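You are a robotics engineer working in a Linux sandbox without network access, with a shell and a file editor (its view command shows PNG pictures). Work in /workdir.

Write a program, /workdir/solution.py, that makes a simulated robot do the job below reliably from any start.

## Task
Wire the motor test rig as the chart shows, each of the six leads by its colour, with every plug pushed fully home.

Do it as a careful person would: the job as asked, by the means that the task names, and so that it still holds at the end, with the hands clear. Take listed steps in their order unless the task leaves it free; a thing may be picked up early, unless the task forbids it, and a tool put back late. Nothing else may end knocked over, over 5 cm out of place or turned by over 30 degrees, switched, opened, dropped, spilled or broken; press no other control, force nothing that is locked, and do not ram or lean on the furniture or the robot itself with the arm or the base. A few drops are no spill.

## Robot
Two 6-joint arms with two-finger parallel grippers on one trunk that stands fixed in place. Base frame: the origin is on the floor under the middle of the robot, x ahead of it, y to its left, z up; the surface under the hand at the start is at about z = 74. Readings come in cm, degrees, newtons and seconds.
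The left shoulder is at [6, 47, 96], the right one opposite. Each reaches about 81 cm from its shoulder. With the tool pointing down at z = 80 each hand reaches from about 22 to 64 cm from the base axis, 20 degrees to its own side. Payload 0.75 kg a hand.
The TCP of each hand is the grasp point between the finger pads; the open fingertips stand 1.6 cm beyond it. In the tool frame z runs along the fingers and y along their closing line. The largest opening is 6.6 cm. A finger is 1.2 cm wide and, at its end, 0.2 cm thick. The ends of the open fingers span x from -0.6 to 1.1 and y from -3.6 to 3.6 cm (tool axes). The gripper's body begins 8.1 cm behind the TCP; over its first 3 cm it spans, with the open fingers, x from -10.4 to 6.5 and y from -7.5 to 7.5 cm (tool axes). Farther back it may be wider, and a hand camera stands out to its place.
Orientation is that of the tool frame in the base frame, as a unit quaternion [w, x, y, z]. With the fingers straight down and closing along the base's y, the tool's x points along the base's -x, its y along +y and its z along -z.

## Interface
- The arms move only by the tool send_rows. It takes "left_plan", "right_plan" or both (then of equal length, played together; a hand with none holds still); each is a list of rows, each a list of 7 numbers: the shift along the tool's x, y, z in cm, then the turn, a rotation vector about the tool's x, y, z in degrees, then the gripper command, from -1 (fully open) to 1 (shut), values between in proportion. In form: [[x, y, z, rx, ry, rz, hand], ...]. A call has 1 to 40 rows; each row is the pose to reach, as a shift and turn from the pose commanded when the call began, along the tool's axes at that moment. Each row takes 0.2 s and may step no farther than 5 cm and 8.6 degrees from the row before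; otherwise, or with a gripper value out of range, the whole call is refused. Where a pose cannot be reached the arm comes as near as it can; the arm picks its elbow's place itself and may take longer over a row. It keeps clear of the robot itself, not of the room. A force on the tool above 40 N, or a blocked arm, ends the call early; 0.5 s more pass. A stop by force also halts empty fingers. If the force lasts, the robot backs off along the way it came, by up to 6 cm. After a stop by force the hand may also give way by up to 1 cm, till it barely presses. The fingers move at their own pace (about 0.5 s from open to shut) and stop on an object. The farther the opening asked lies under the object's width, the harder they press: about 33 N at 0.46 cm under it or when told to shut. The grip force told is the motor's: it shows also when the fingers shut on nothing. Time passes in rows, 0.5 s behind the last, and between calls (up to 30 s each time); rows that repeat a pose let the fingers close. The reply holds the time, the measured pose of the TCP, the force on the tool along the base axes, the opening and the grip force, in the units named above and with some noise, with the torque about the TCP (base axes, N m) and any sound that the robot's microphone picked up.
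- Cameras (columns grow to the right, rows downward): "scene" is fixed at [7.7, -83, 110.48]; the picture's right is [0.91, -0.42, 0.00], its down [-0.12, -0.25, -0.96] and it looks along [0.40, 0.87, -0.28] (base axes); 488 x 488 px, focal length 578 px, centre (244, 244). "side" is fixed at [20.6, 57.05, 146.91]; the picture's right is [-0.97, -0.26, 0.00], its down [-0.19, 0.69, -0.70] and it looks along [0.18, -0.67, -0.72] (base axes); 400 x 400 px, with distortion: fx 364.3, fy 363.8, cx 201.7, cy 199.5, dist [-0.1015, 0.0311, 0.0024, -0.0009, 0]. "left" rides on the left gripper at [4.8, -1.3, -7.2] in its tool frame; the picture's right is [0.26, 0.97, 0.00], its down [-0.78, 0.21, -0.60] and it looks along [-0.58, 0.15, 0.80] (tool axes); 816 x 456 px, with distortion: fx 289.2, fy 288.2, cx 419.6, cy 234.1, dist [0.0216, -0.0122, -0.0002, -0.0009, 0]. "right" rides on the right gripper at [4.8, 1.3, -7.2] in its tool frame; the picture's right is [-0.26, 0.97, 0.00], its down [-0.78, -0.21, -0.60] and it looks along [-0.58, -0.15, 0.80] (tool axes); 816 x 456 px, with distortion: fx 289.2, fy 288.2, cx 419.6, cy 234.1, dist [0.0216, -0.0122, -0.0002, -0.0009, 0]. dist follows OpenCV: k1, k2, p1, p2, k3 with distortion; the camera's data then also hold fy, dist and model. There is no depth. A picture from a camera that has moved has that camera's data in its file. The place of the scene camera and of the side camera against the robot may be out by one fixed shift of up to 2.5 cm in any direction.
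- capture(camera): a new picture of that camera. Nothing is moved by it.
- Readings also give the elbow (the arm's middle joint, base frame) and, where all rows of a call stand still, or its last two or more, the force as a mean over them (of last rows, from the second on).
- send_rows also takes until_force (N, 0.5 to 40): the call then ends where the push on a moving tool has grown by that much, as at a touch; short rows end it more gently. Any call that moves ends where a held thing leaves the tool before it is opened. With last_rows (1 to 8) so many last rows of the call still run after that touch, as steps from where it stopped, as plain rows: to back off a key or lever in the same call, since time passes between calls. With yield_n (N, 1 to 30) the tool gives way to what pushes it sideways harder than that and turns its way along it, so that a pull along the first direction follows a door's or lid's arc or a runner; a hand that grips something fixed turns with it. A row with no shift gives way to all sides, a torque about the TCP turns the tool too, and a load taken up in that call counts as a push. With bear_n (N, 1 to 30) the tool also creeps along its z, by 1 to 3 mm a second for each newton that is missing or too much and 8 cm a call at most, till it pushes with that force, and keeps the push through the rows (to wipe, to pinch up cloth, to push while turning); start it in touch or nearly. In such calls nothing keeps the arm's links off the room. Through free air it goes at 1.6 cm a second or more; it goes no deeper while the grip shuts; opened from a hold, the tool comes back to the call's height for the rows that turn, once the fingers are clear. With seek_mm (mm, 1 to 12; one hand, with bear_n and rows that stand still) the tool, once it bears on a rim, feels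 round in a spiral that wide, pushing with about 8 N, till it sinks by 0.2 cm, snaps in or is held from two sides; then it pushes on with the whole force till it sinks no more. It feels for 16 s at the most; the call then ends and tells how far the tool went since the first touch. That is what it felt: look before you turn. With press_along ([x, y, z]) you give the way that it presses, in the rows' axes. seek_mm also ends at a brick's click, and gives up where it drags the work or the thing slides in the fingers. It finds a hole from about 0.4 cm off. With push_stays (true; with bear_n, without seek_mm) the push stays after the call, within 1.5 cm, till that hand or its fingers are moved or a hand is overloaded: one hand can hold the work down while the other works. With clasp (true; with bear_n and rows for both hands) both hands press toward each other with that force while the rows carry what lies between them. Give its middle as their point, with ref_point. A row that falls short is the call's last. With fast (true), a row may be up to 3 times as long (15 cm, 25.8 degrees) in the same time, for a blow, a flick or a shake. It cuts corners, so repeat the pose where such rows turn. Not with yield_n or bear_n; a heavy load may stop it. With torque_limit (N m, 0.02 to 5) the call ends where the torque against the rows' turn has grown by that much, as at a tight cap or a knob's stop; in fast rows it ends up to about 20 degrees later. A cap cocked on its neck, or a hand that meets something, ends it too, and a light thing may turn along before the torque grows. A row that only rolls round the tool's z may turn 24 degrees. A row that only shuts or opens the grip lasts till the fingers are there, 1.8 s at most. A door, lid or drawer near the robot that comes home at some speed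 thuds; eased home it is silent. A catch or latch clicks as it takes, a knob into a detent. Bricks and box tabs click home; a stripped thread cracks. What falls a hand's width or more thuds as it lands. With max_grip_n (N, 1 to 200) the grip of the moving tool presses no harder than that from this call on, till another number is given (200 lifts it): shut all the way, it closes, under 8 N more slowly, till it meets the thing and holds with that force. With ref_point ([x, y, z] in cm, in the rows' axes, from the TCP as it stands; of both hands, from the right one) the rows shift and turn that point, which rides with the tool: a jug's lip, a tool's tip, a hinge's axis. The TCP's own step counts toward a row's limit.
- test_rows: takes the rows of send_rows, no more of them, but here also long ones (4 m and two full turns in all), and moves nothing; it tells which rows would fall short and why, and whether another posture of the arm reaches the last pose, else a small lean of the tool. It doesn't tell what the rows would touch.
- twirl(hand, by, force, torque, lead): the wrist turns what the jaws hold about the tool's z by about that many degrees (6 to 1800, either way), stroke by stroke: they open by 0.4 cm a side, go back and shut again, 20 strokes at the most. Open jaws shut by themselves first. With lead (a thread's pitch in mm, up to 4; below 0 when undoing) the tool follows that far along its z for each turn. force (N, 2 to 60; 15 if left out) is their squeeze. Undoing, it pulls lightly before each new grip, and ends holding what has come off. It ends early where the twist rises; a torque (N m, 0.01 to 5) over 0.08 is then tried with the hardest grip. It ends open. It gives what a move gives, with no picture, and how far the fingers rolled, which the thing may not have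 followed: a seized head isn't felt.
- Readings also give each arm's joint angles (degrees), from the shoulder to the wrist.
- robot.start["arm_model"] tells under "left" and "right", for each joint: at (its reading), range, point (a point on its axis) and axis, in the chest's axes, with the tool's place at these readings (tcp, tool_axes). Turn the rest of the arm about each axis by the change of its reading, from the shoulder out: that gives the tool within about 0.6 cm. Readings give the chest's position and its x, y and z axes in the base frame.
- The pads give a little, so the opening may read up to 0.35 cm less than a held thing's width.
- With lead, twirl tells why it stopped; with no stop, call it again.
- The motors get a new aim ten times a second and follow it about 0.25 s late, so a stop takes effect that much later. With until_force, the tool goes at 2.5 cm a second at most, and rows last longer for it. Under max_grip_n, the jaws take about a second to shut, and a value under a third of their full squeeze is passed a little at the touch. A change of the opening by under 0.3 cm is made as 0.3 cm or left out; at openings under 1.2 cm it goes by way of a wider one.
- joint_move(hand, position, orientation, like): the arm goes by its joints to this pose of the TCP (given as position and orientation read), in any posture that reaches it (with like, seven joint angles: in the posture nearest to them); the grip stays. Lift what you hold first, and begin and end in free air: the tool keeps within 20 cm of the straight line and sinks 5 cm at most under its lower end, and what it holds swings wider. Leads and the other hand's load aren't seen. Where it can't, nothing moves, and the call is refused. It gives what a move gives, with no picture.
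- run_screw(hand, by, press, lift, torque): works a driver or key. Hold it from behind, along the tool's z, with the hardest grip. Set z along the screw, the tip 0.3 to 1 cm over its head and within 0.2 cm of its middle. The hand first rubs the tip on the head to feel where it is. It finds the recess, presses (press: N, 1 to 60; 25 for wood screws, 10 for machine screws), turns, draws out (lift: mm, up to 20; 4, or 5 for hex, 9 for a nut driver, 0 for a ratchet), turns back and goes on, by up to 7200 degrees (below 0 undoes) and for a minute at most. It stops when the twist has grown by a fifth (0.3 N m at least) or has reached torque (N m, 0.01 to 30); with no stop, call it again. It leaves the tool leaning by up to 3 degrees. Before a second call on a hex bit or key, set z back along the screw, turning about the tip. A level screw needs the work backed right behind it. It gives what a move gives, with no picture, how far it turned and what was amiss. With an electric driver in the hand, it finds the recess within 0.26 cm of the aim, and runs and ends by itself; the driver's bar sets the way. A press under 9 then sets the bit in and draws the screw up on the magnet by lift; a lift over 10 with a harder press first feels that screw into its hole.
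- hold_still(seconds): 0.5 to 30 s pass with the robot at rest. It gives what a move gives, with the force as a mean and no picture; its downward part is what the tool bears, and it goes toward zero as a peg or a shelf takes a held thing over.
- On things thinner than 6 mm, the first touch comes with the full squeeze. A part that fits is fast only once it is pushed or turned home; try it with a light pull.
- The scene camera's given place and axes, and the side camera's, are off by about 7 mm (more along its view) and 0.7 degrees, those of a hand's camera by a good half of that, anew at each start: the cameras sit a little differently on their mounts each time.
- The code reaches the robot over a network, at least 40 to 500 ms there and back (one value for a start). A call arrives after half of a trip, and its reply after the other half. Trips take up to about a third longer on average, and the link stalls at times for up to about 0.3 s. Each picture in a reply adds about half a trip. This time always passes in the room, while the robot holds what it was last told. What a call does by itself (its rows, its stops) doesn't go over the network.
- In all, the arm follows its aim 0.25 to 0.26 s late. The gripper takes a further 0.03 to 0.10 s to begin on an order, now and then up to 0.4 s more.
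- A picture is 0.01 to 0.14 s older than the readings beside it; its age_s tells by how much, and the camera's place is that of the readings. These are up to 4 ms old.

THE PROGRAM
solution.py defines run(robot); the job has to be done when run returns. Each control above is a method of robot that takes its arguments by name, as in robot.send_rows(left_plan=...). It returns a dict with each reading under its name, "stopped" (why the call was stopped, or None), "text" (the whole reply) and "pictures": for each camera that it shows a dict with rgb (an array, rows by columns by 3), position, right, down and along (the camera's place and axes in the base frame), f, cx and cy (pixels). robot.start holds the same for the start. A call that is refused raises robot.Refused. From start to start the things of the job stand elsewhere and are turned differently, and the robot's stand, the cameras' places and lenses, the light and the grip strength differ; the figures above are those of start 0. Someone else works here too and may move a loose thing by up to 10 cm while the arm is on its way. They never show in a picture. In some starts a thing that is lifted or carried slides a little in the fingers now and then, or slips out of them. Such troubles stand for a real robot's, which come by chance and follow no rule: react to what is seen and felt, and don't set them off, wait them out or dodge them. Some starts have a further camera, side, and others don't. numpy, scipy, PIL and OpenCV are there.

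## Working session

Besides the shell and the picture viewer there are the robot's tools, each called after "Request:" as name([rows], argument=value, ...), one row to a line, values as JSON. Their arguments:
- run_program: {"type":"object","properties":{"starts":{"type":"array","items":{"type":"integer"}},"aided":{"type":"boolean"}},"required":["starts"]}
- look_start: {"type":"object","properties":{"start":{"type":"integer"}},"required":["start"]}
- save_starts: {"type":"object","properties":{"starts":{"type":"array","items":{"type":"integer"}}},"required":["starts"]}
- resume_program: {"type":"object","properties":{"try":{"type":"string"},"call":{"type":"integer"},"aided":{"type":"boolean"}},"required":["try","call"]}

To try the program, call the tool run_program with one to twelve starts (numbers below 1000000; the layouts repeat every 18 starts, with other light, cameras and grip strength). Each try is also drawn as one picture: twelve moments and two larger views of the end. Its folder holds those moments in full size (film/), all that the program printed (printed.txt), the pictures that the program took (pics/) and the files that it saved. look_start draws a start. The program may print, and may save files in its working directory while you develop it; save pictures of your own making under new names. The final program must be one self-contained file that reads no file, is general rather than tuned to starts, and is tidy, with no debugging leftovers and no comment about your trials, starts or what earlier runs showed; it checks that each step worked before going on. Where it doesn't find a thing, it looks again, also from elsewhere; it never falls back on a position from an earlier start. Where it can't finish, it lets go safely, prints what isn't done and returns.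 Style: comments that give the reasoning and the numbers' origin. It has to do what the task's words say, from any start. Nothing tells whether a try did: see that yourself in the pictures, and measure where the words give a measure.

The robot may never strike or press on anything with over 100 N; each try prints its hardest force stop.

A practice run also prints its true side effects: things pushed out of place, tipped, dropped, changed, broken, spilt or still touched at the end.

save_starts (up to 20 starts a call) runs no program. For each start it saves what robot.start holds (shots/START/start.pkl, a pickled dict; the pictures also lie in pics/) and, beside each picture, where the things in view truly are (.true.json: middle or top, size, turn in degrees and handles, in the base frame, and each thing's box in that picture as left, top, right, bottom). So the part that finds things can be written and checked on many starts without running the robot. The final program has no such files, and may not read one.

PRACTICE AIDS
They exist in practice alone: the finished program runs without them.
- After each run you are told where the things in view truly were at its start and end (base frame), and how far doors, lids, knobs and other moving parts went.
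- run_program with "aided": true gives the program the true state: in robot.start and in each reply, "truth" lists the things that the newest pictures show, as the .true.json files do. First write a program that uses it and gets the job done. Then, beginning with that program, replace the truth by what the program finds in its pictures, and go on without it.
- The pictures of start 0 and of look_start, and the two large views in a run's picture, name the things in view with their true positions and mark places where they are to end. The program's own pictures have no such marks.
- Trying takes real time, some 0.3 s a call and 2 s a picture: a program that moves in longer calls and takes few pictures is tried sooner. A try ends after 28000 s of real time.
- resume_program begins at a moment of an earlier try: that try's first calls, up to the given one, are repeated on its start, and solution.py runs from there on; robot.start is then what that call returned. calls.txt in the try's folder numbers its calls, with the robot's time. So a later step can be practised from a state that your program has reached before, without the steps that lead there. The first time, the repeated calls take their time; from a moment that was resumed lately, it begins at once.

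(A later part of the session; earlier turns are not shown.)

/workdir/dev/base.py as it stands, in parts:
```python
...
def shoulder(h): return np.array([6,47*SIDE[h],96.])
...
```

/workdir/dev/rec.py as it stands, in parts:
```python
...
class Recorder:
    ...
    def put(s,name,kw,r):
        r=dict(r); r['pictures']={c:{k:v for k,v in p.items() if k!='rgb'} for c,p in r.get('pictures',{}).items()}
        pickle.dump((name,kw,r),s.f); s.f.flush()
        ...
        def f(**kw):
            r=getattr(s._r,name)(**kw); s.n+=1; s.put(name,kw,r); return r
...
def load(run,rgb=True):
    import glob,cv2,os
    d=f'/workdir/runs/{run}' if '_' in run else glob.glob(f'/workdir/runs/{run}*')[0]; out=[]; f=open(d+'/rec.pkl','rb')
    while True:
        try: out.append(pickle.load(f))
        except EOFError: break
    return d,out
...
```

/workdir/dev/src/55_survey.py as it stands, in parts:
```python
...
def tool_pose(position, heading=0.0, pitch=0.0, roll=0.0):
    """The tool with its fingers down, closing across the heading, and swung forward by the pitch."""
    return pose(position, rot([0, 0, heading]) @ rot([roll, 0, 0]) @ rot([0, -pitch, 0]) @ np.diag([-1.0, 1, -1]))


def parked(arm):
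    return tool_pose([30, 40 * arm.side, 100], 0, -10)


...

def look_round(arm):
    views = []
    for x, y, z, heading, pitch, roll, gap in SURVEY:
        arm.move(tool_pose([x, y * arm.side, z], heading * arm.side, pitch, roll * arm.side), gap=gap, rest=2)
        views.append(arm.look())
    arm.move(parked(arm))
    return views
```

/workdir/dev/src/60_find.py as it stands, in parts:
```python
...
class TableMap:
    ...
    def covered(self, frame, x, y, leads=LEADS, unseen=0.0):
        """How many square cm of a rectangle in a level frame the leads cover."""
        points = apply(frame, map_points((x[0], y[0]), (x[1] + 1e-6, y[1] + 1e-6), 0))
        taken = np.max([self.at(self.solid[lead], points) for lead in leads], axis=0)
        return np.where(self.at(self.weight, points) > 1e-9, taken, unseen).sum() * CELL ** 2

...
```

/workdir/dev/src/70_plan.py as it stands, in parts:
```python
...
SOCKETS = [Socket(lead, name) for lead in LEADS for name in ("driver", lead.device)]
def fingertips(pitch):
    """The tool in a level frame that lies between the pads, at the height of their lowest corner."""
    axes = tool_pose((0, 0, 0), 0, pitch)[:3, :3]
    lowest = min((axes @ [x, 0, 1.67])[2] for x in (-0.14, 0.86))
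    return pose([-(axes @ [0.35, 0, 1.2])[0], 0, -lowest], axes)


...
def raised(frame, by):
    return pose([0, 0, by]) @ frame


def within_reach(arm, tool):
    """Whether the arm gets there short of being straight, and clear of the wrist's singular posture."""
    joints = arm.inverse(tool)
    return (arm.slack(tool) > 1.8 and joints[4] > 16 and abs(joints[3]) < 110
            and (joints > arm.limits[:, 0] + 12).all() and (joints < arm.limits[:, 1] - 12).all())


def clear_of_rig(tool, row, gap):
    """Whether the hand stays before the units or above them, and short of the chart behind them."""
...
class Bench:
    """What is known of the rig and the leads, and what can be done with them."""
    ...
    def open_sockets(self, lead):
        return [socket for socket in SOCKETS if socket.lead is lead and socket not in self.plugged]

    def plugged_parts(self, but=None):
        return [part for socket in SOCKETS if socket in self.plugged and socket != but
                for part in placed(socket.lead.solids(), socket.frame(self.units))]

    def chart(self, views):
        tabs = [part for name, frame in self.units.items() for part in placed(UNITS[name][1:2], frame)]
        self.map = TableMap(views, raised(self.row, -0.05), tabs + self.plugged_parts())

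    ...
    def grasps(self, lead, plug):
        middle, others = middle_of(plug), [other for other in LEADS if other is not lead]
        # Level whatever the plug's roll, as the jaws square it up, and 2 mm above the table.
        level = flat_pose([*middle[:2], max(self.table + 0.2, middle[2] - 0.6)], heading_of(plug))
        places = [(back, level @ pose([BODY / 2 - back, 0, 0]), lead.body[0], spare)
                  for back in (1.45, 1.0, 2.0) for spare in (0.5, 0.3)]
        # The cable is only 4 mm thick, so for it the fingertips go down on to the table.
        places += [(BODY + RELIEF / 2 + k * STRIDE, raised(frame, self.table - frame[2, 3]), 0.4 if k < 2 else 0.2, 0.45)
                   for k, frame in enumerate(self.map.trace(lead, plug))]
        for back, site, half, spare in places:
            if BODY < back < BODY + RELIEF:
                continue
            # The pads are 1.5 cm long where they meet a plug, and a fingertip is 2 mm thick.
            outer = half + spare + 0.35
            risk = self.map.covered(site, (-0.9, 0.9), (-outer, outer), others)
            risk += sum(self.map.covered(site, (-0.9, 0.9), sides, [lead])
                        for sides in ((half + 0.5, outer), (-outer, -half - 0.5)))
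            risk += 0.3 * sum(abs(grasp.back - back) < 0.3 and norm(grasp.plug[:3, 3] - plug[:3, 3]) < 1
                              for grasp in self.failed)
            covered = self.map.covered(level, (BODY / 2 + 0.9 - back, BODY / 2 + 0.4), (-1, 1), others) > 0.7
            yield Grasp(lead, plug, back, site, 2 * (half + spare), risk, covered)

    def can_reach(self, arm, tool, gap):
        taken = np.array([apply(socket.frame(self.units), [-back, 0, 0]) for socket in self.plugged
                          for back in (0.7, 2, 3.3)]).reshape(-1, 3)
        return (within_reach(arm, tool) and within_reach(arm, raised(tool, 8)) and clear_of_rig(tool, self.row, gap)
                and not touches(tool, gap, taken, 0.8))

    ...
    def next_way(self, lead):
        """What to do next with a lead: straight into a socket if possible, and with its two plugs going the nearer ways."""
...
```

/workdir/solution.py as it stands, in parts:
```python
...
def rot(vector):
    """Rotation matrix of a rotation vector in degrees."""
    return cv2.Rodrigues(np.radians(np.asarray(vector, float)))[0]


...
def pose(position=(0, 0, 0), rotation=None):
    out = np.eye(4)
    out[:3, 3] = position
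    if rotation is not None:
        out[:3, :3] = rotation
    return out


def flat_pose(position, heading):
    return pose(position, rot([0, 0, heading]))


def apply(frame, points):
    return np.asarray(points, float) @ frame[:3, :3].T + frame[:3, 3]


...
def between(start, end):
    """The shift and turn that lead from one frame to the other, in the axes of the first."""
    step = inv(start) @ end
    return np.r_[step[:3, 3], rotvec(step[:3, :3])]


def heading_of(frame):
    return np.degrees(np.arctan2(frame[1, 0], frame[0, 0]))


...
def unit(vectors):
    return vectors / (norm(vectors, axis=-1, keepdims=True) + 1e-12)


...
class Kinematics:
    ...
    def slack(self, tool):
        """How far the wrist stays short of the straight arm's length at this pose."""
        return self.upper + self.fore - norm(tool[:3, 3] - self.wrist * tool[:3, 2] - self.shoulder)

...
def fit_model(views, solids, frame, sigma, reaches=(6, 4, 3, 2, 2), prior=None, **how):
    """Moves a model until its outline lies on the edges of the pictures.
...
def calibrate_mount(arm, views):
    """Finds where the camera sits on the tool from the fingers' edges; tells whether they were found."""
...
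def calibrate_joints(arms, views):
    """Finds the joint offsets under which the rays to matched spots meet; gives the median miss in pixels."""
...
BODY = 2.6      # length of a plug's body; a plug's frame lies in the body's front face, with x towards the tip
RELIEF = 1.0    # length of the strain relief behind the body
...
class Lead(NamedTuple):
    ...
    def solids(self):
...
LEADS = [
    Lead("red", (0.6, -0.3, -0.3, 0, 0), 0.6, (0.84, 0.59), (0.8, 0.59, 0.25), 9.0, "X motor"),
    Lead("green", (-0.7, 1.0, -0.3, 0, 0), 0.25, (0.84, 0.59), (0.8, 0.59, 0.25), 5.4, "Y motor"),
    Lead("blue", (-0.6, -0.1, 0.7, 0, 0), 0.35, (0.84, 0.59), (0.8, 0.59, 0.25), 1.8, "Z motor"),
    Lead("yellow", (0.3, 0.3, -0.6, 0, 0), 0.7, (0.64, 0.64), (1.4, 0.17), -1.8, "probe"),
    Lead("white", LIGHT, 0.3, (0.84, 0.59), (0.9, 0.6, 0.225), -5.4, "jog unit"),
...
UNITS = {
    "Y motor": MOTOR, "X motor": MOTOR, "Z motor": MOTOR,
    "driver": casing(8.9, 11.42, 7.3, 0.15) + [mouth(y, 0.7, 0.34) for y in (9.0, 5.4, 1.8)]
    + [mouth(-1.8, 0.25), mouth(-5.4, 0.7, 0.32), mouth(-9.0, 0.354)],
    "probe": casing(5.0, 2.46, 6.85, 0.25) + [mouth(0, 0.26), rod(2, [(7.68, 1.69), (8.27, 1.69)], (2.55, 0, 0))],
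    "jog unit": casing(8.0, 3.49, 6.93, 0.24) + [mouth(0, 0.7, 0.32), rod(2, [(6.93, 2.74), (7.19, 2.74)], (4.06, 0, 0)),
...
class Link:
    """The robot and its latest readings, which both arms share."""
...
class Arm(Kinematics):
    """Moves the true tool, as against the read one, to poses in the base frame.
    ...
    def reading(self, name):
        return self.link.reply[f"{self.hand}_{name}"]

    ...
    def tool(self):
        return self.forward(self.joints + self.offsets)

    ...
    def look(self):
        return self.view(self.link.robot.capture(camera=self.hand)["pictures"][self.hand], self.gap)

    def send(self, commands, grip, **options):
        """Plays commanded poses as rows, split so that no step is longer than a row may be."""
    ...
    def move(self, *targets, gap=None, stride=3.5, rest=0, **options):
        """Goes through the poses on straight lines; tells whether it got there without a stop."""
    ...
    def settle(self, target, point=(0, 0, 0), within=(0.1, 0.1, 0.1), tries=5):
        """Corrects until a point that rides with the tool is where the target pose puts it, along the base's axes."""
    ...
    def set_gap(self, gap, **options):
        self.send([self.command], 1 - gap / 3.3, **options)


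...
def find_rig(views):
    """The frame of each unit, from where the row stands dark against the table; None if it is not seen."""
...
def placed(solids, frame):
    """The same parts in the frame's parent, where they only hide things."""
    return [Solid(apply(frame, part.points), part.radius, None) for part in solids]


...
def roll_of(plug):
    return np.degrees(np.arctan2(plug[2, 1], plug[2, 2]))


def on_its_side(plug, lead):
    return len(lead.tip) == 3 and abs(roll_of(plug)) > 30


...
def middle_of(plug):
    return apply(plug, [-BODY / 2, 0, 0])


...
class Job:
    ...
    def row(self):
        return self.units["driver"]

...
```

View /workdir/v/a.png

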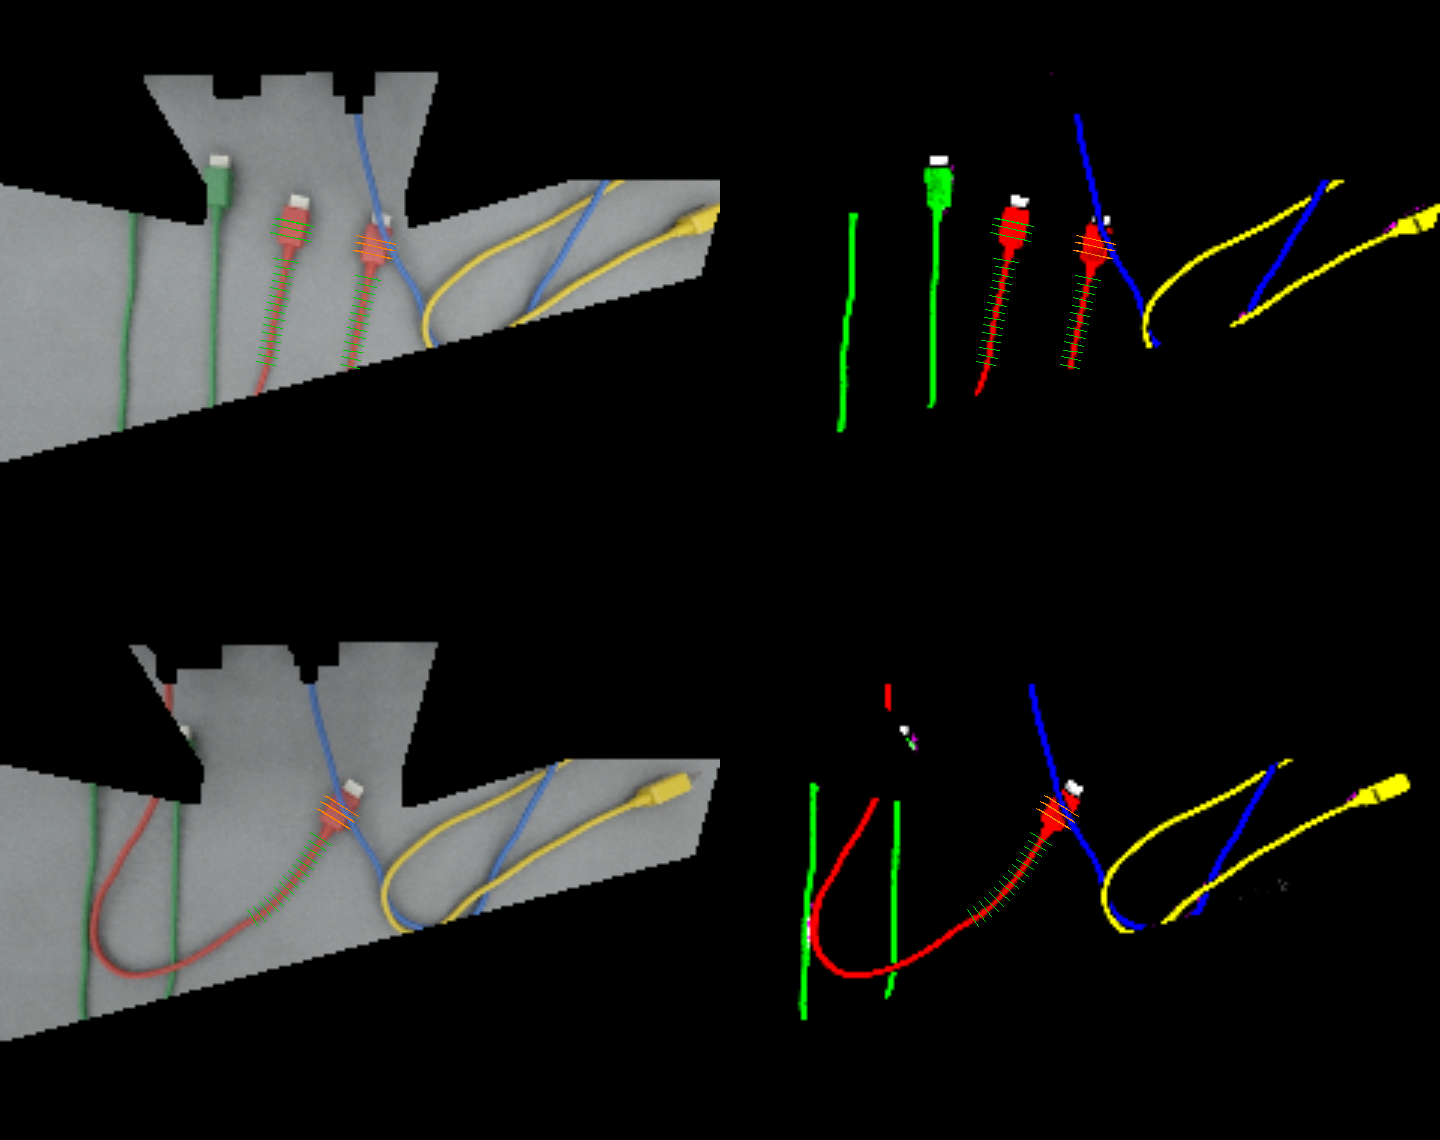

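```bash
cd /workdir/dev; python - <<'E'
s=open('src/70_plan.py').read()
s=s.replace('''            covered = self.map.covered(level, (BODY / 2 + 0.9 - back, BODY / 2 + 0.4), (-1, 1), others) > 0.7
''','''            covered = min(self.map.covered(level, (BODY / 2 - back, BODY / 2 + lead.tip[0] + 0.4), sides, others)
                          for sides in ((0.9, 1.5), (-1.5, -0.9))) > 0.1
''')
open('src/70_plan.py','w').write(s)
E
cat > src/80_job.py <<'E'
# ------------------------------------------------------------------ the job

def squared(held):
    """A plug's pose in the tool's frame once the jaws have centred it and set two faces against the pads."""
    ahead = unit(held[:3, 0] * [1, 0, 1])
    across = np.array([0, np.sign(held[1, 1]), 0])
    return pose(middle_of(held) * [1, 0, 1], np.c_[ahead, across, np.cross(ahead, across)]) @ pose([BODY / 2, 0, 0])


class Job:
    def __init__(self, robot):
        self.link = Link(robot)
        self.arms = [Arm("left", self.link), Arm("right", self.link)]
        self.working = self.bench = None

    # ---- getting about

    def use(self, arm):
        """The arms share the middle of the table, so only one is out at a time."""
        if self.working not in (None, arm):
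            self.travel(self.working, parked(self.working), gap=6.6)
        self.working = arm

    def travel(self, arm, target, gap=None, height=8.0):
        """Goes up, across and down, above the plugs that are in their sockets."""
        def above(tool):
            return raised(tool, max(0, self.bench.table + height - tool[2, 3]))

        if above(arm.tool)[2, 3] > arm.tool[2, 3] + 1 and not arm.move(above(arm.tool)):
            return False
        return arm.move(above(target), target, gap=gap)

    # ---- looking

    def survey(self):
        """Calibrates both arms and finds the rig and the plugs; tells whether that worked."""
        left, right = self.arms
        right.move(parked(right))
        views = []
        for shift in ((0, 0, 0), (-3, 3, 2), (-1, -3, 4)):
            fresh = [look_round(arm, shift) for arm in self.arms]
            views += sum(fresh, [])
            mounted = [calibrate_mount(arm, own[:4]) for arm, own in zip(self.arms, fresh)]
            # Well calibrated rays meet within about a third of a pixel.
            units = all(mounted) and calibrate_joints(self.arms, views) < 0.7 and find_rig(views)
            note("survey", mounted, units and units["driver"][:3, 3], left.offsets, right.offsets)
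            if units:
                self.bench = Bench(self.arms, units)
                self.bench.chart(views)
                self.bench.loose = {lead: [fit.frame for fit in self.bench.map.plugs(lead)] for lead in LEADS}
                return True
        return False

    def look_down(self, place):
        """A picture from above a place on the table, taken by the arm on that side."""
        x, y = place[:2]
        arm = self.working if self.working and y * self.working.side > -6 else self.arms[int(y < 0)]
        # Any farther forward, the gripper's body would come near the chart.
        target = tool_pose([np.clip(x, 26, self.bench.row[0, 3] - 6), y, self.bench.table + 13], 0, -12)
        while arm.slack(target) < 3:
            target[:2, 3] += unit(arm.shoulder[:2] - target[:2, 3])
        self.use(arm)
        self.travel(arm, target, gap=6.6)
        return arm.look()

    def refind(self, lead):
        """Looks for a lead's loose plugs, first where they last lay and then ever farther from there."""
        bench, missing = self.bench, len(self.bench.open_sockets(lead))
        places = [middle_of(plug) for plug in bench.loose[lead]] or [apply(bench.row, [-12, 2.5 * lead.port, 0])]
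        last = np.mean(places, axis=0)
        if norm(places[0] - last) < 5:
            places = [last]
        sweep = [apply(bench.row, [depth, along, 0]) for along in range(-40, 41, 10) for depth in (-7, -15, -23)]
        sweep = sorted(sweep, key=lambda place: norm(place - last))
        views, found = [], []
        for place in places + sweep:
            views.append(self.look_down(place))
            if len(views) >= len(places):
                bench.chart(views[-4:])
                found = [fit.frame for fit in bench.map.plugs(lead, missing)]
                if len(found) == missing or found and len(views) >= len(places) + 2:
                    break
        # What lies in the way is judged from nearly straight above, where height does not shift it.
        def overhead(plug):
            return min(views[-4:], key=lambda view: norm((view.camera[:3, 3] - middle_of(plug))[:2]))

        for plug in found:
            if norm((apply(overhead(plug).tool, [0, 0, 0]) - middle_of(plug))[:2]) > 6:
                views.append(self.look_down(middle_of(plug)))
        if found:
            bench.chart(list({overhead(plug): None for plug in found}))
        bench.loose[lead] = found
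        note("  refind", lead.name, len(views), [(middle_of(f), round(heading_of(f)), round(roll_of(f))) for f in found])

    def fit_socket(self, socket, views, plug_in):
        """The socket as some pictures show it; taken from the posture in which it is entered, the arm's errors cancel."""
        frame = self.bench.units[socket.unit]
        parts = UNITS[socket.unit] + placed(self.bench.plugged_parts(socket), inv(frame))
        hidden = {view: placed(socket.lead.solids(), inv(frame) @ plug_in(view)) for view in views}
        fit = fit_model(views, lambda view: parts + hidden[view], frame, [0.2, 0.2, 0.15, 0.4, 0.4, 0.5], (8, 5, 3, 2, 2))
        note("  socket", round(fit.share, 2), fit.count, between(frame, fit.frame), fit.spread[:3])
        return socket.frame({socket.unit: fit.frame})

    def fit_seated(self, socket, views):
        """The socket, and the fit of a plug's body in or just before it."""
        lead, expected = socket.lead, socket.frame(self.bench.units)
        home = self.fit_socket(socket, views, lambda view: expected)
        parts = lead.solids()[::2] + placed(self.bench.plugged_parts(socket), inv(home))
        sigma = [0.3, 0.06, 0.06, 3 if len(lead.tip) == 3 else 20, 3, 3]
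        fits = [fit_model(views, parts, home @ pose([-out, 0, 0]), sigma, (6, 4, 3, 2))
                for out in np.arange(0, lead.tip[0], 0.3)]
        best = max(fits, key=lambda fit: fit.share)
        note("  seated", lead.name, socket.unit, round(best.share, 2), best.count, between(home, best.frame))
        return home, best

    def in_hand(self, arm, lead, held):
        """A picture, and the plug's pose in the tool's frame as it shows it, or None."""
        view = arm.look()
        prior = view.tool @ squared(held)
        best = fit_model([view], lead.solids(), prior, [0.15, 0.05, 0.15, 1, 4, 1], (10, 6, 4, 2, 2))
        if best.share < 0.5:
            # It may have slid or swung between the pads.
            pivot = pose([-BODY / 2, 0, 0])
            starts = [prior @ pivot @ pose([x, 0, z], rot([0, tilt, 0])) @ inv(pivot)
                      for x in (-0.6, 0, 0.6) for z in (-0.5, 0, 0.3) for tilt in (-20, 0, 20)]
            fits = [fit_model([view], lead.solids(), start, [0.3, 0.05, 0.3, 1, 10, 1], (10, 6, 4, 2, 2)) for start in starts]
            best = max([best._replace(share=best.share + 0.08)] + fits, key=lambda fit: fit.share)
        note("  in hand", round(best.share, 2), best.count, between(prior, best.frame), arm.gap)
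        return view, inv(view.tool) @ best.frame if best.share > 0.35 and arm.gap > lead.body[0] else None

    # ---- handling

    def pick(self, way):
        """Takes a plug just off the table; gives its pose in the tool's frame, or None."""
        arm, grasp, lead = way.arm, way.grasp, way.grasp.lead
        target = grasp.site @ fingertips(way.pitch)
        self.use(arm)
        self.travel(arm, raised(target, 3.5), gap=grasp.opening + 0.6 if grasp.by_body else 4.0)
        fit = fit_model([arm.look()], lead.solids(), grasp.plug, [0.4, 0.4, 0.15, 5, 3, 6], (14, 9, 5, 3, 2))
        note("  hover", round(fit.share, 2), fit.count, between(grasp.plug, fit.frame))
        if fit.share < 0.42:
            return None
        shift = (middle_of(fit.frame) - middle_of(grasp.plug)) * [1, 1, 0]
        target = pose(shift) @ target
        pads = apply(inv(fingertips(way.pitch)), [0, 0, 0])
        arm.move(raised(target, 1.5), gap=grasp.opening)
        arm.settle(raised(target, 1.3), pads, (0.15, 0.15, 0.4), tries=3)
        arm.move(target)
        arm.settle(target, pads, (0.15, 0.15, 0.1), tries=2)
        note("  down", apply(inv(grasp.site), apply(arm.tool, pads) - shift))
        arm.set_gap(0)
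        # The pads give by about a millimetre; a cable caught beside the plug shows as a wider opening.
        low, high = (2 * lead.body[0] - 0.3, 2 * lead.body[0] - 0.01) if grasp.by_body else (0.08, 0.75)
        if grasp.by_body and on_its_side(grasp.plug, lead):
            low = 2 * lead.body[1] - 0.3
        note("  shut", arm.gap, arm.reading("gripper_force"))
        if not low < arm.gap < high:
            self.let_go(arm, grasp.opening)
            return None
        held = inv(arm.tool) @ fit.frame
        if grasp.covered:
            # Drawn out backwards, it leaves behind what lies across it.
            back = min(grasp.back, BODY + RELIEF) + lead.tip[0] + 0.5
            arm.move(pose([0, 0, 0.2] - back * grasp.site[:3, 0]) @ arm.tool, stride=1.0)
        return held

    def let_go(self, arm, opening):
        arm.set_gap(opening)
        arm.move(pose([-0.4, 0, 3]) @ arm.tool)

    def lay_down(self, way, site):
        """Carries what is held to a place, with the fingertips a little higher than they were when taking it."""
        arm, target = way.arm, site @ fingertips(way.pitch)
        if self.travel(arm, raised(target, 1.5), height=7) and arm.gap > 0.08:
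            arm.move(raised(target, 0.15))
        self.let_go(arm, way.grasp.opening + 0.3)

    def move_aside(self, way):
        if self.pick(way) is None:
            return False
        site = way.spot @ pose([-way.grasp.back, 0, 0])
        self.lay_down(way, raised(site, way.grasp.site[2, 3] - site[2, 3]))
        plugs = self.bench.loose[way.grasp.lead]
        plugs[:] = [way.spot if plug is way.grasp.plug else plug for plug in plugs]
        return True

    def topple(self, lead, plug):
        """Tips a plug that stands on its narrow side over, by brushing across its top."""
        bench, way = self.bench, np.sign(roll_of(plug)) * (1 if abs(roll_of(plug)) < 75 else self.bench.chance.choice([1, -1]))
        # The fingertips pass above a plug that lies flat.
        site = flat_pose([*middle_of(plug)[:2], bench.table + 2 * lead.body[1] + 0.05], heading_of(plug))
        for pitch, arm in itertools.product((10, 20, 30, 40), self.arms):
            start, end = (site @ pose([0, side * way, 0]) @ fingertips(pitch) for side in (-1.4, 1.8))
            if bench.can_reach(arm, start, 0) and bench.can_reach(arm, end, 0):
                self.use(arm)
                self.travel(arm, raised(start, 1.5), gap=0)
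                arm.settle(start, within=(0.2, 0.2, 0.1), tries=3)
                arm.move(end, stride=0.5)
                note("  topple", arm.hand, pitch, way, between(end, arm.tool))
                return

    def push(self, arm, home, **how):
        """Presses along a socket's axis; tells whether the plug was heard to snap in."""
        arm.send([arm.command] * (3 if "seek_mm" in how else 12), 1, press_along=(arm.tool[:3, :3].T @ home[:3, 0]).tolist(), **how)
        note("  push", how, self.link.reply.get("heard"), str(self.link.reply["stopped"])[30:70], arm.reading("mean force"), arm.reading("wrist_force"), self.link.reply.get(f"the {arm.hand} tool went since the first touch"), "t", self.link.reply["time_s"], "call", self.link.robot.n)
        return "snap" in str(self.link.reply.get("heard"))

    def insert(self, way, held):
        """Carries the held plug to its socket and pushes it home; tells whether it is in."""
        arm, socket, lead = way.arm, way.socket, way.socket.lead
        home, length, views = socket.frame(self.bench.units), lead.tip[0], []

        def aim(distance, height=0.0):
            return home @ pose([-length - distance, 0, height]) @ inv(held)

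        def tip():
            return between(home, arm.tool @ held @ pose([length, 0, 0]))

        held = squared(held)
        self.travel(arm, aim(2.5, 0.8))
        for attempt in range(4):
            for distance in (None, 1.0):
                if distance:
                    arm.move(aim(distance))
                view, held = self.in_hand(arm, lead, held) if arm.gap > lead.body[0] else (None, None)
                if held is None or not (within_reach(arm, aim(-length)) and clear_of_rig(aim(0.1 - length), self.bench.row, 2)):
                    return False
                views.append(view)
            home = self.fit_socket(socket, views[-4:], lambda view: view.tool @ held)
            arm.settle(aim(0.3), apply(held, [length, 0, 0]), (0.15, 0.06, 0.06), tries=6)
            note("  ready", tip())
            if norm(tip()[1:3]) > 0.25:
                return False
            snapped = self.push(arm, home, bear_n=22, seek_mm=3)
            note("  tip", tip())
            if not snapped and tip()[0] > 0.3:
                snapped = self.push(arm, home, bear_n=30)
                note("  tip", tip())
            if snapped or tip()[0] > length - 0.15:
                return True
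            arm.look()
            arm.move(pose(-(2 + max(tip()[0], 0)) * home[:3, 0]) @ arm.tool, stride=1.0)
        return False

    def plug_in(self, way):
        arm, bench, lead = way.arm, self.bench, way.socket.lead
        held = self.pick(way)
        if held is None:
            return False
        if not self.insert(way, held):
            if arm.gap < 0.08:
                # It has slipped out, and lies somewhere below the hand.
                under = flat_pose([*arm.tool[:2, 3], bench.table], 0)
                bench.loose[lead] = [under if plug is way.grasp.plug else plug for plug in bench.loose[lead]]
                self.let_go(arm, way.grasp.opening)
            else:
                arm.move(pose(-1.5 * bench.row[:3, 0]) @ arm.tool)
                self.lay_down(way, way.grasp.site)
            return False
        arm.set_gap(2 * lead.body[0] + 0.9)
        self.fit_seated(way.socket, [arm.look()])
        self.let_go(arm, 2 * lead.body[0] + 0.9)
        bench.plugged.add(way.socket)
        bench.loose[lead] = [plug for plug in bench.loose[lead] if plug is not way.grasp.plug]
        return True

    def wire(self, lead):
        bench = self.bench
        for attempt in range(10):
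            if not bench.open_sockets(lead):
                return
            checkpoint(self)
            self.refind(lead)
            if not bench.loose[lead]:
                return
            way = bench.next_way(lead)
            tipped = [plug for plug in bench.loose[lead] if on_its_side(plug, lead)]
            if tipped and (way is None or way.spot is not None) and attempt % 3 < 2:
                self.topple(lead, tipped[0])
                continue
            if way and way.spot is not None and norm(way.spot[:2, 3] - way.grasp.plug[:2, 3]) > 7:
                bench.chart(bench.map.views + [self.look_down(middle_of(way.spot))])
                way = bench.next_way(lead)
            if way is None:
                note("NO WAY", lead.name)
                return
            note(lead.name, "->", way.socket.unit, way.arm.hand, way.pitch, "back", way.grasp.back, "open", round(way.grasp.opening, 1), "risk", round(way.grasp.risk, 2), "covered" * int(way.grasp.covered), "" if way.spot is None else f"STAGE {way.spot[:2, 3]}", "t", self.link.reply["time_s"], "call", self.link.robot.n)
            if not (self.plug_in(way) if way.spot is None else self.move_aside(way)):
                note("  FAILED")
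                bench.failed.append(way.grasp)

    def inspect(self):
        """Looks at every plug from above."""
        bench = self.bench
        views = [self.look_down(apply(bench.row, [-6, along, 0])) for along in (-34, -22, -7, 5, 20, 31)]
        for socket in SOCKETS:
            place = socket.frame(bench.units)[:3, 3]
            self.fit_seated(socket, sorted(views, key=lambda view: norm(view.camera[:3, 3] - place))[:1])


def run(robot):
    job = Job(robot)
    if restore(job) or job.survey():
        for k in (2, 0, 1, 3, 4, 5):
            job.wire(LEADS[k])
        checkpoint(job)
        job.inspect()
        job.use(None)
        note("OPEN", [(socket.lead.name, socket.unit) for socket in SOCKETS if socket not in job.bench.plugged], "t", job.link.reply["time_s"], "call", robot.n)
E
python - <<'E'
s=open('/workdir/dev/src/55_survey.py').read()
s=s.replace("def look_round(arm):","def look_round(arm, shift):").replace("tool_pose([x, y * arm.side, z], heading * arm.side, pitch, roll * arm.side), gap=gap, rest=2)","pose(shift) @ tool_pose([x, y * arm.side, z], heading * arm.side, pitch, roll * arm.side), gap=gap, rest=2)")
open('/workdir/dev/src/55_survey.py','w').write(s)
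E
cat > mk.py <<'E'
"""builds a development solution.py: the parts + recorder + log + checkpoints.  mk.py [try call] for a resume"""
import glob,sys
src=''.join(open(f).read()+'\n\n' for f in sorted(glob.glob('/workdir/dev/src/*.py')))
RES=(glob.glob(f'/workdir/runs/{sys.argv[1]}')[0],int(sys.argv[2])) if len(sys.argv)>2 else None
src+=f'RESUME={RES!r}\n'+open('/workdir/dev/devtail.py').read()
open('/workdir/solution.py','w').write(src)
E
cat > devtail.py <<'E'
import sys, time, traceback, pickle
sys.path.insert(0, '/workdir/dev')
from rec import Recorder, load
np.set_printoptions(precision=2, suppress=True, linewidth=200, legacy='1.25')
_log = open('log.txt', 'w'); _run = run; _states = {}; _t0 = time.time()
def note(*words): print(*words, file=_log, flush=True)
_ARM = ('offsets', 'mount', 'seen_mount', 'given_mount', 'command', 'grip', 'sag')
def checkpoint(job):
    b = job.bench
    _states[job.link.robot.n] = pickle.dumps(dict(arms=[{k: getattr(a, k) for k in _ARM} for a in job.arms], units=b.units, loose={l.name: p for l, p in b.loose.items()},
        plugged=[SOCKETS.index(s) for s in b.plugged], working=job.working and job.working.hand, model=job.link.robot.start['arm_model']))
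    pickle.dump(_states, open('states.pkl', 'wb')); note('@', job.link.robot.n, round(time.time() - _t0), round(time.process_time()))
def restore(job):
    if not RESUME: return False
    s = pickle.loads(pickle.load(open(RESUME[0] + '/states.pkl', 'rb'))[RESUME[1]])
    for a, d in zip(job.arms, s['arms']): a.__dict__.update(d)
    b = job.bench = Bench(job.arms, s['units']); b.loose = {l: s['loose'][l.name] for l in LEADS}; b.plugged = {SOCKETS[k] for k in s['plugged']}
    job.working = {a.hand: a for a in job.arms}.get(s['working']); return True
def run(robot):
    r = Recorder(robot)
    if RESUME:
        first = load(RESUME[0].split('/')[-1])[1][0][2]; r.start = dict(robot.start); r.n = RESUME[1]
        for k in ('arm_model', 'chest position'): r.start.setdefault(k, first[k])
        r.start['pictures'] = first['pictures']
        r.f.seek(0); r.f.truncate(); r.put('start', {}, r.start)
    try: _run(r)
    except Exception:
        note(traceback.format_exc()); raise
    note('real', round(time.time() - _t0), 'cpu', round(time.process_time()))
E
python mk.py; cd /workdir; python -m pyflakes solution.py 2>&1 | head
```

```text
python3.13: No module named pyflakes
```

Request:
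run_program(starts=[0,4,6])

```text
start 0: the program ran to its end; ended at 1235 s after 870 calls; force stops 7, the hardest at 42 N; side effects: none; picture: runs/011_start0/film.png
truly, at the start (base frame, cm): red lead middle [28.5, 16.4, 74.3]; red plug middle [40.5, 16.6, 74.6], turned -103.0 degrees; red plug middle [39.3, 11.1, 74.6], turned -103.0 degrees; green lead middle [31.8, 25.3, 74.3]; green plug middle [43.6, 27.2, 74.6], turned -94.0 degrees; green plug middle [43.2, 21.6, 74.6], turned -94.0 degrees; blue lead middle [34.4, -3.6, 74.5]; blue plug middle [43.2, 4.6, 74.6], turned -64.0 degrees; blue plug middle [45.7, -0.1, 74.6], turned -57.0 degrees; yellow lead middle [33.6, -7.5, 74.5]; yellow plug middle [46.1, -9.4, 74.6], turned -112.0 degrees; yellow plug middle [43.0, -14.6, 74.6], turned -108.0 degrees; white lead middle [32.7, -15.5, 74.3]; white plug middle [43.7, -20.1, 74.6], turned -126.0 degrees; white plug middle [40.4, -24.6, 74.6], turned -126.0 degrees; black lead middle [32.4, -33.3, 74.3]
truly, at the end (base frame, cm): red lead middle [38.7, 12.6, 75.3]; red plug middle [50.0, 20.4, 77.9], turned -88.0 degrees; red plug middle [48.0, 0.6, 74.8], turned -126.0 degrees; green lead middle [41.0, 14.5, 76.4]; green plug middle [50.1, 28.4, 78.0], turned -87.0 degrees; green plug middle [50.1, 0.5, 78.0], turned -92.0 degrees; blue lead middle [38.7, -2.8, 75.0]; blue plug middle [50.0, 12.4, 77.9], turned -86.0 degrees; blue plug middle [42.8, -16.9, 74.6], turned -99.0 degrees; yellow lead middle [39.7, -12.7, 76.2]; yellow plug middle [50.4, -6.8, 78.0], turned -90.0 degrees; yellow plug middle [50.4, -22.0, 78.0], turned -90.0 degrees; white lead middle [39.6, -20.6, 75.9]; white plug middle [50.1, -10.4,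 78.1], turned -89.0 degrees; white plug middle [50.1, -30.5, 78.0], turned -90.0 degrees; black lead middle [40.6, -27.1, 76.6]

start 4: the program ran to its end; ended at 1362 s after 746 calls; force stops 7, the hardest at 55 N; side effects: none; picture: runs/011_start4/film.png
truly, at the start (base frame, cm): red lead middle [28.8, 14.5, 74.3]; red plug middle [40.3, 17.7, 74.6], turned -88.0 degrees; red plug middle [40.5, 12.1, 74.6], turned -88.0 degrees; green lead middle [28.7, 27.7, 74.3]; green plug middle [40.4, 29.8, 74.6], turned -93.0 degrees; green plug middle [40.1, 24.2, 74.6], turned -93.0 degrees; blue lead middle [30.7, 3.7, 74.3]; blue plug middle [42.4, 1.2, 74.6], turned -115.0 degrees; blue plug middle [40.0, -3.8, 74.6], turned -115.0 degrees; yellow lead middle [29.3, -13.5, 74.3]; yellow plug middle [41.1, -10.4, 74.6], turned -89.0 degrees; yellow plug middle [41.3, -16.0, 74.6], turned -89.0 degrees; white lead middle [26.8, -29.4, 74.3]; white plug middle [36.1, -21.7, 74.6], turned -64.0 degrees; white plug middle [38.5, -26.8, 74.6], turned -64.0 degrees; black lead middle [30.4, -36.8, 74.3]
truly, at the end (base frame, cm): red lead middle [39.1, 12.3, 76.1]; red plug middle [50.0, 20.4, 77.9], turned -87.0 degrees; red plug middle [50.0, 4.1, 78.1], turned -93.0 degrees; green lead middle [36.9, 30.9, 75.2]; green plug middle [50.0, 28.4, 78.0], turned -86.0 degrees; green plug middle [42.0, 21.8, 74.6], turned -123.0 degrees; blue lead middle [39.0, 4.6, 76.0]; blue plug middle [50.0, 12.4, 78.0], turned -85.0 degrees; blue plug middle [50.1, -3.1, 78.0], turned -93.0 degrees; yellow lead middle [39.1, -14.3, 75.9]; yellow plug middle [50.4, -6.8, 78.0], turned -90.0 degrees; yellow plug middle [50.4, -22.0, 78.0], turned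 -90.0 degrees; white lead middle [39.5, -20.4, 76.0]; white plug middle [50.1, -10.4, 78.0], turned -89.0 degrees; white plug middle [50.1, -30.4, 78.0], turned -92.0 degrees; black lead middle [40.7, -27.2, 76.4]

start 6: the program ran to its end; ended at 1098 s after 797 calls; force stops 7, the hardest at 54 N; side effects: ww black lead a is still touched; picture: runs/011_start6/film.png
truly, at the start (base frame, cm): red lead middle [33.7, 1.9, 74.3]; red plug middle [45.6, 1.0, 74.6], turned -108.0 degrees; red plug middle [43.9, -4.3, 74.6], turned -108.0 degrees; green lead middle [35.0, 19.1, 74.3]; green plug middle [46.7, 17.0, 74.6], turned -113.0 degrees; green plug middle [44.5, 11.8, 74.6], turned -113.0 degrees; blue lead middle [34.3, -14.8, 74.3]; blue plug middle [45.8, -11.6, 74.6], turned -88.0 degrees; blue plug middle [46.0, -17.2, 74.6], turned -88.0 degrees; yellow lead middle [32.2, -26.4, 74.3]; yellow plug middle [43.8, -22.5, 74.6], turned -85.0 degrees; yellow plug middle [44.3, -28.0, 74.6], turned -85.0 degrees; white lead middle [33.9, -35.3, 75.7]; white plug middle [45.1, -32.8, 74.8], turned -150.0 degrees; white plug middle [45.4, -37.8, 74.8], turned -14.0 degrees; black lead middle [34.1, -40.3, 74.4]
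truly, at the end (base frame, cm): red lead middle [40.4, -3.5, 75.3]; red plug middle [52.7, 1.7, 75.0], turned -94.0 degrees; red plug middle [50.1, -11.0, 77.9], turned -91.0 degrees; green lead middle [41.2, -0.8, 76.3]; green plug middle [50.1, 13.4, 78.0], turned -88.0 degrees; green plug middle [50.0, -14.7, 78.1], turned -87.0 degrees; blue lead middle [37.8, -12.0, 75.4]; blue plug middle [46.7, -0.8, 74.6], turned -61.0 degrees; blue plug middle [50.1, -18.2, 77.9], turned -91.0 degrees; yellow lead middle [39.1, -29.3, 76.0]; yellow plug middle [50.3, -21.8, 78.0], turned -90.0 degrees; yellow plug middle [50.4, -37.0, 78.0], turned -90.0 degrees; white lead middle [41.2, -38.3, 76.2]; white plug middle [50.1, -25.4, 78.0], turned -89.0 degrees; white plug middle [50.1, -45.6, 77.9], turned -88.0 degrees; black lead middle [34.8, -35.1, 86.0]
```

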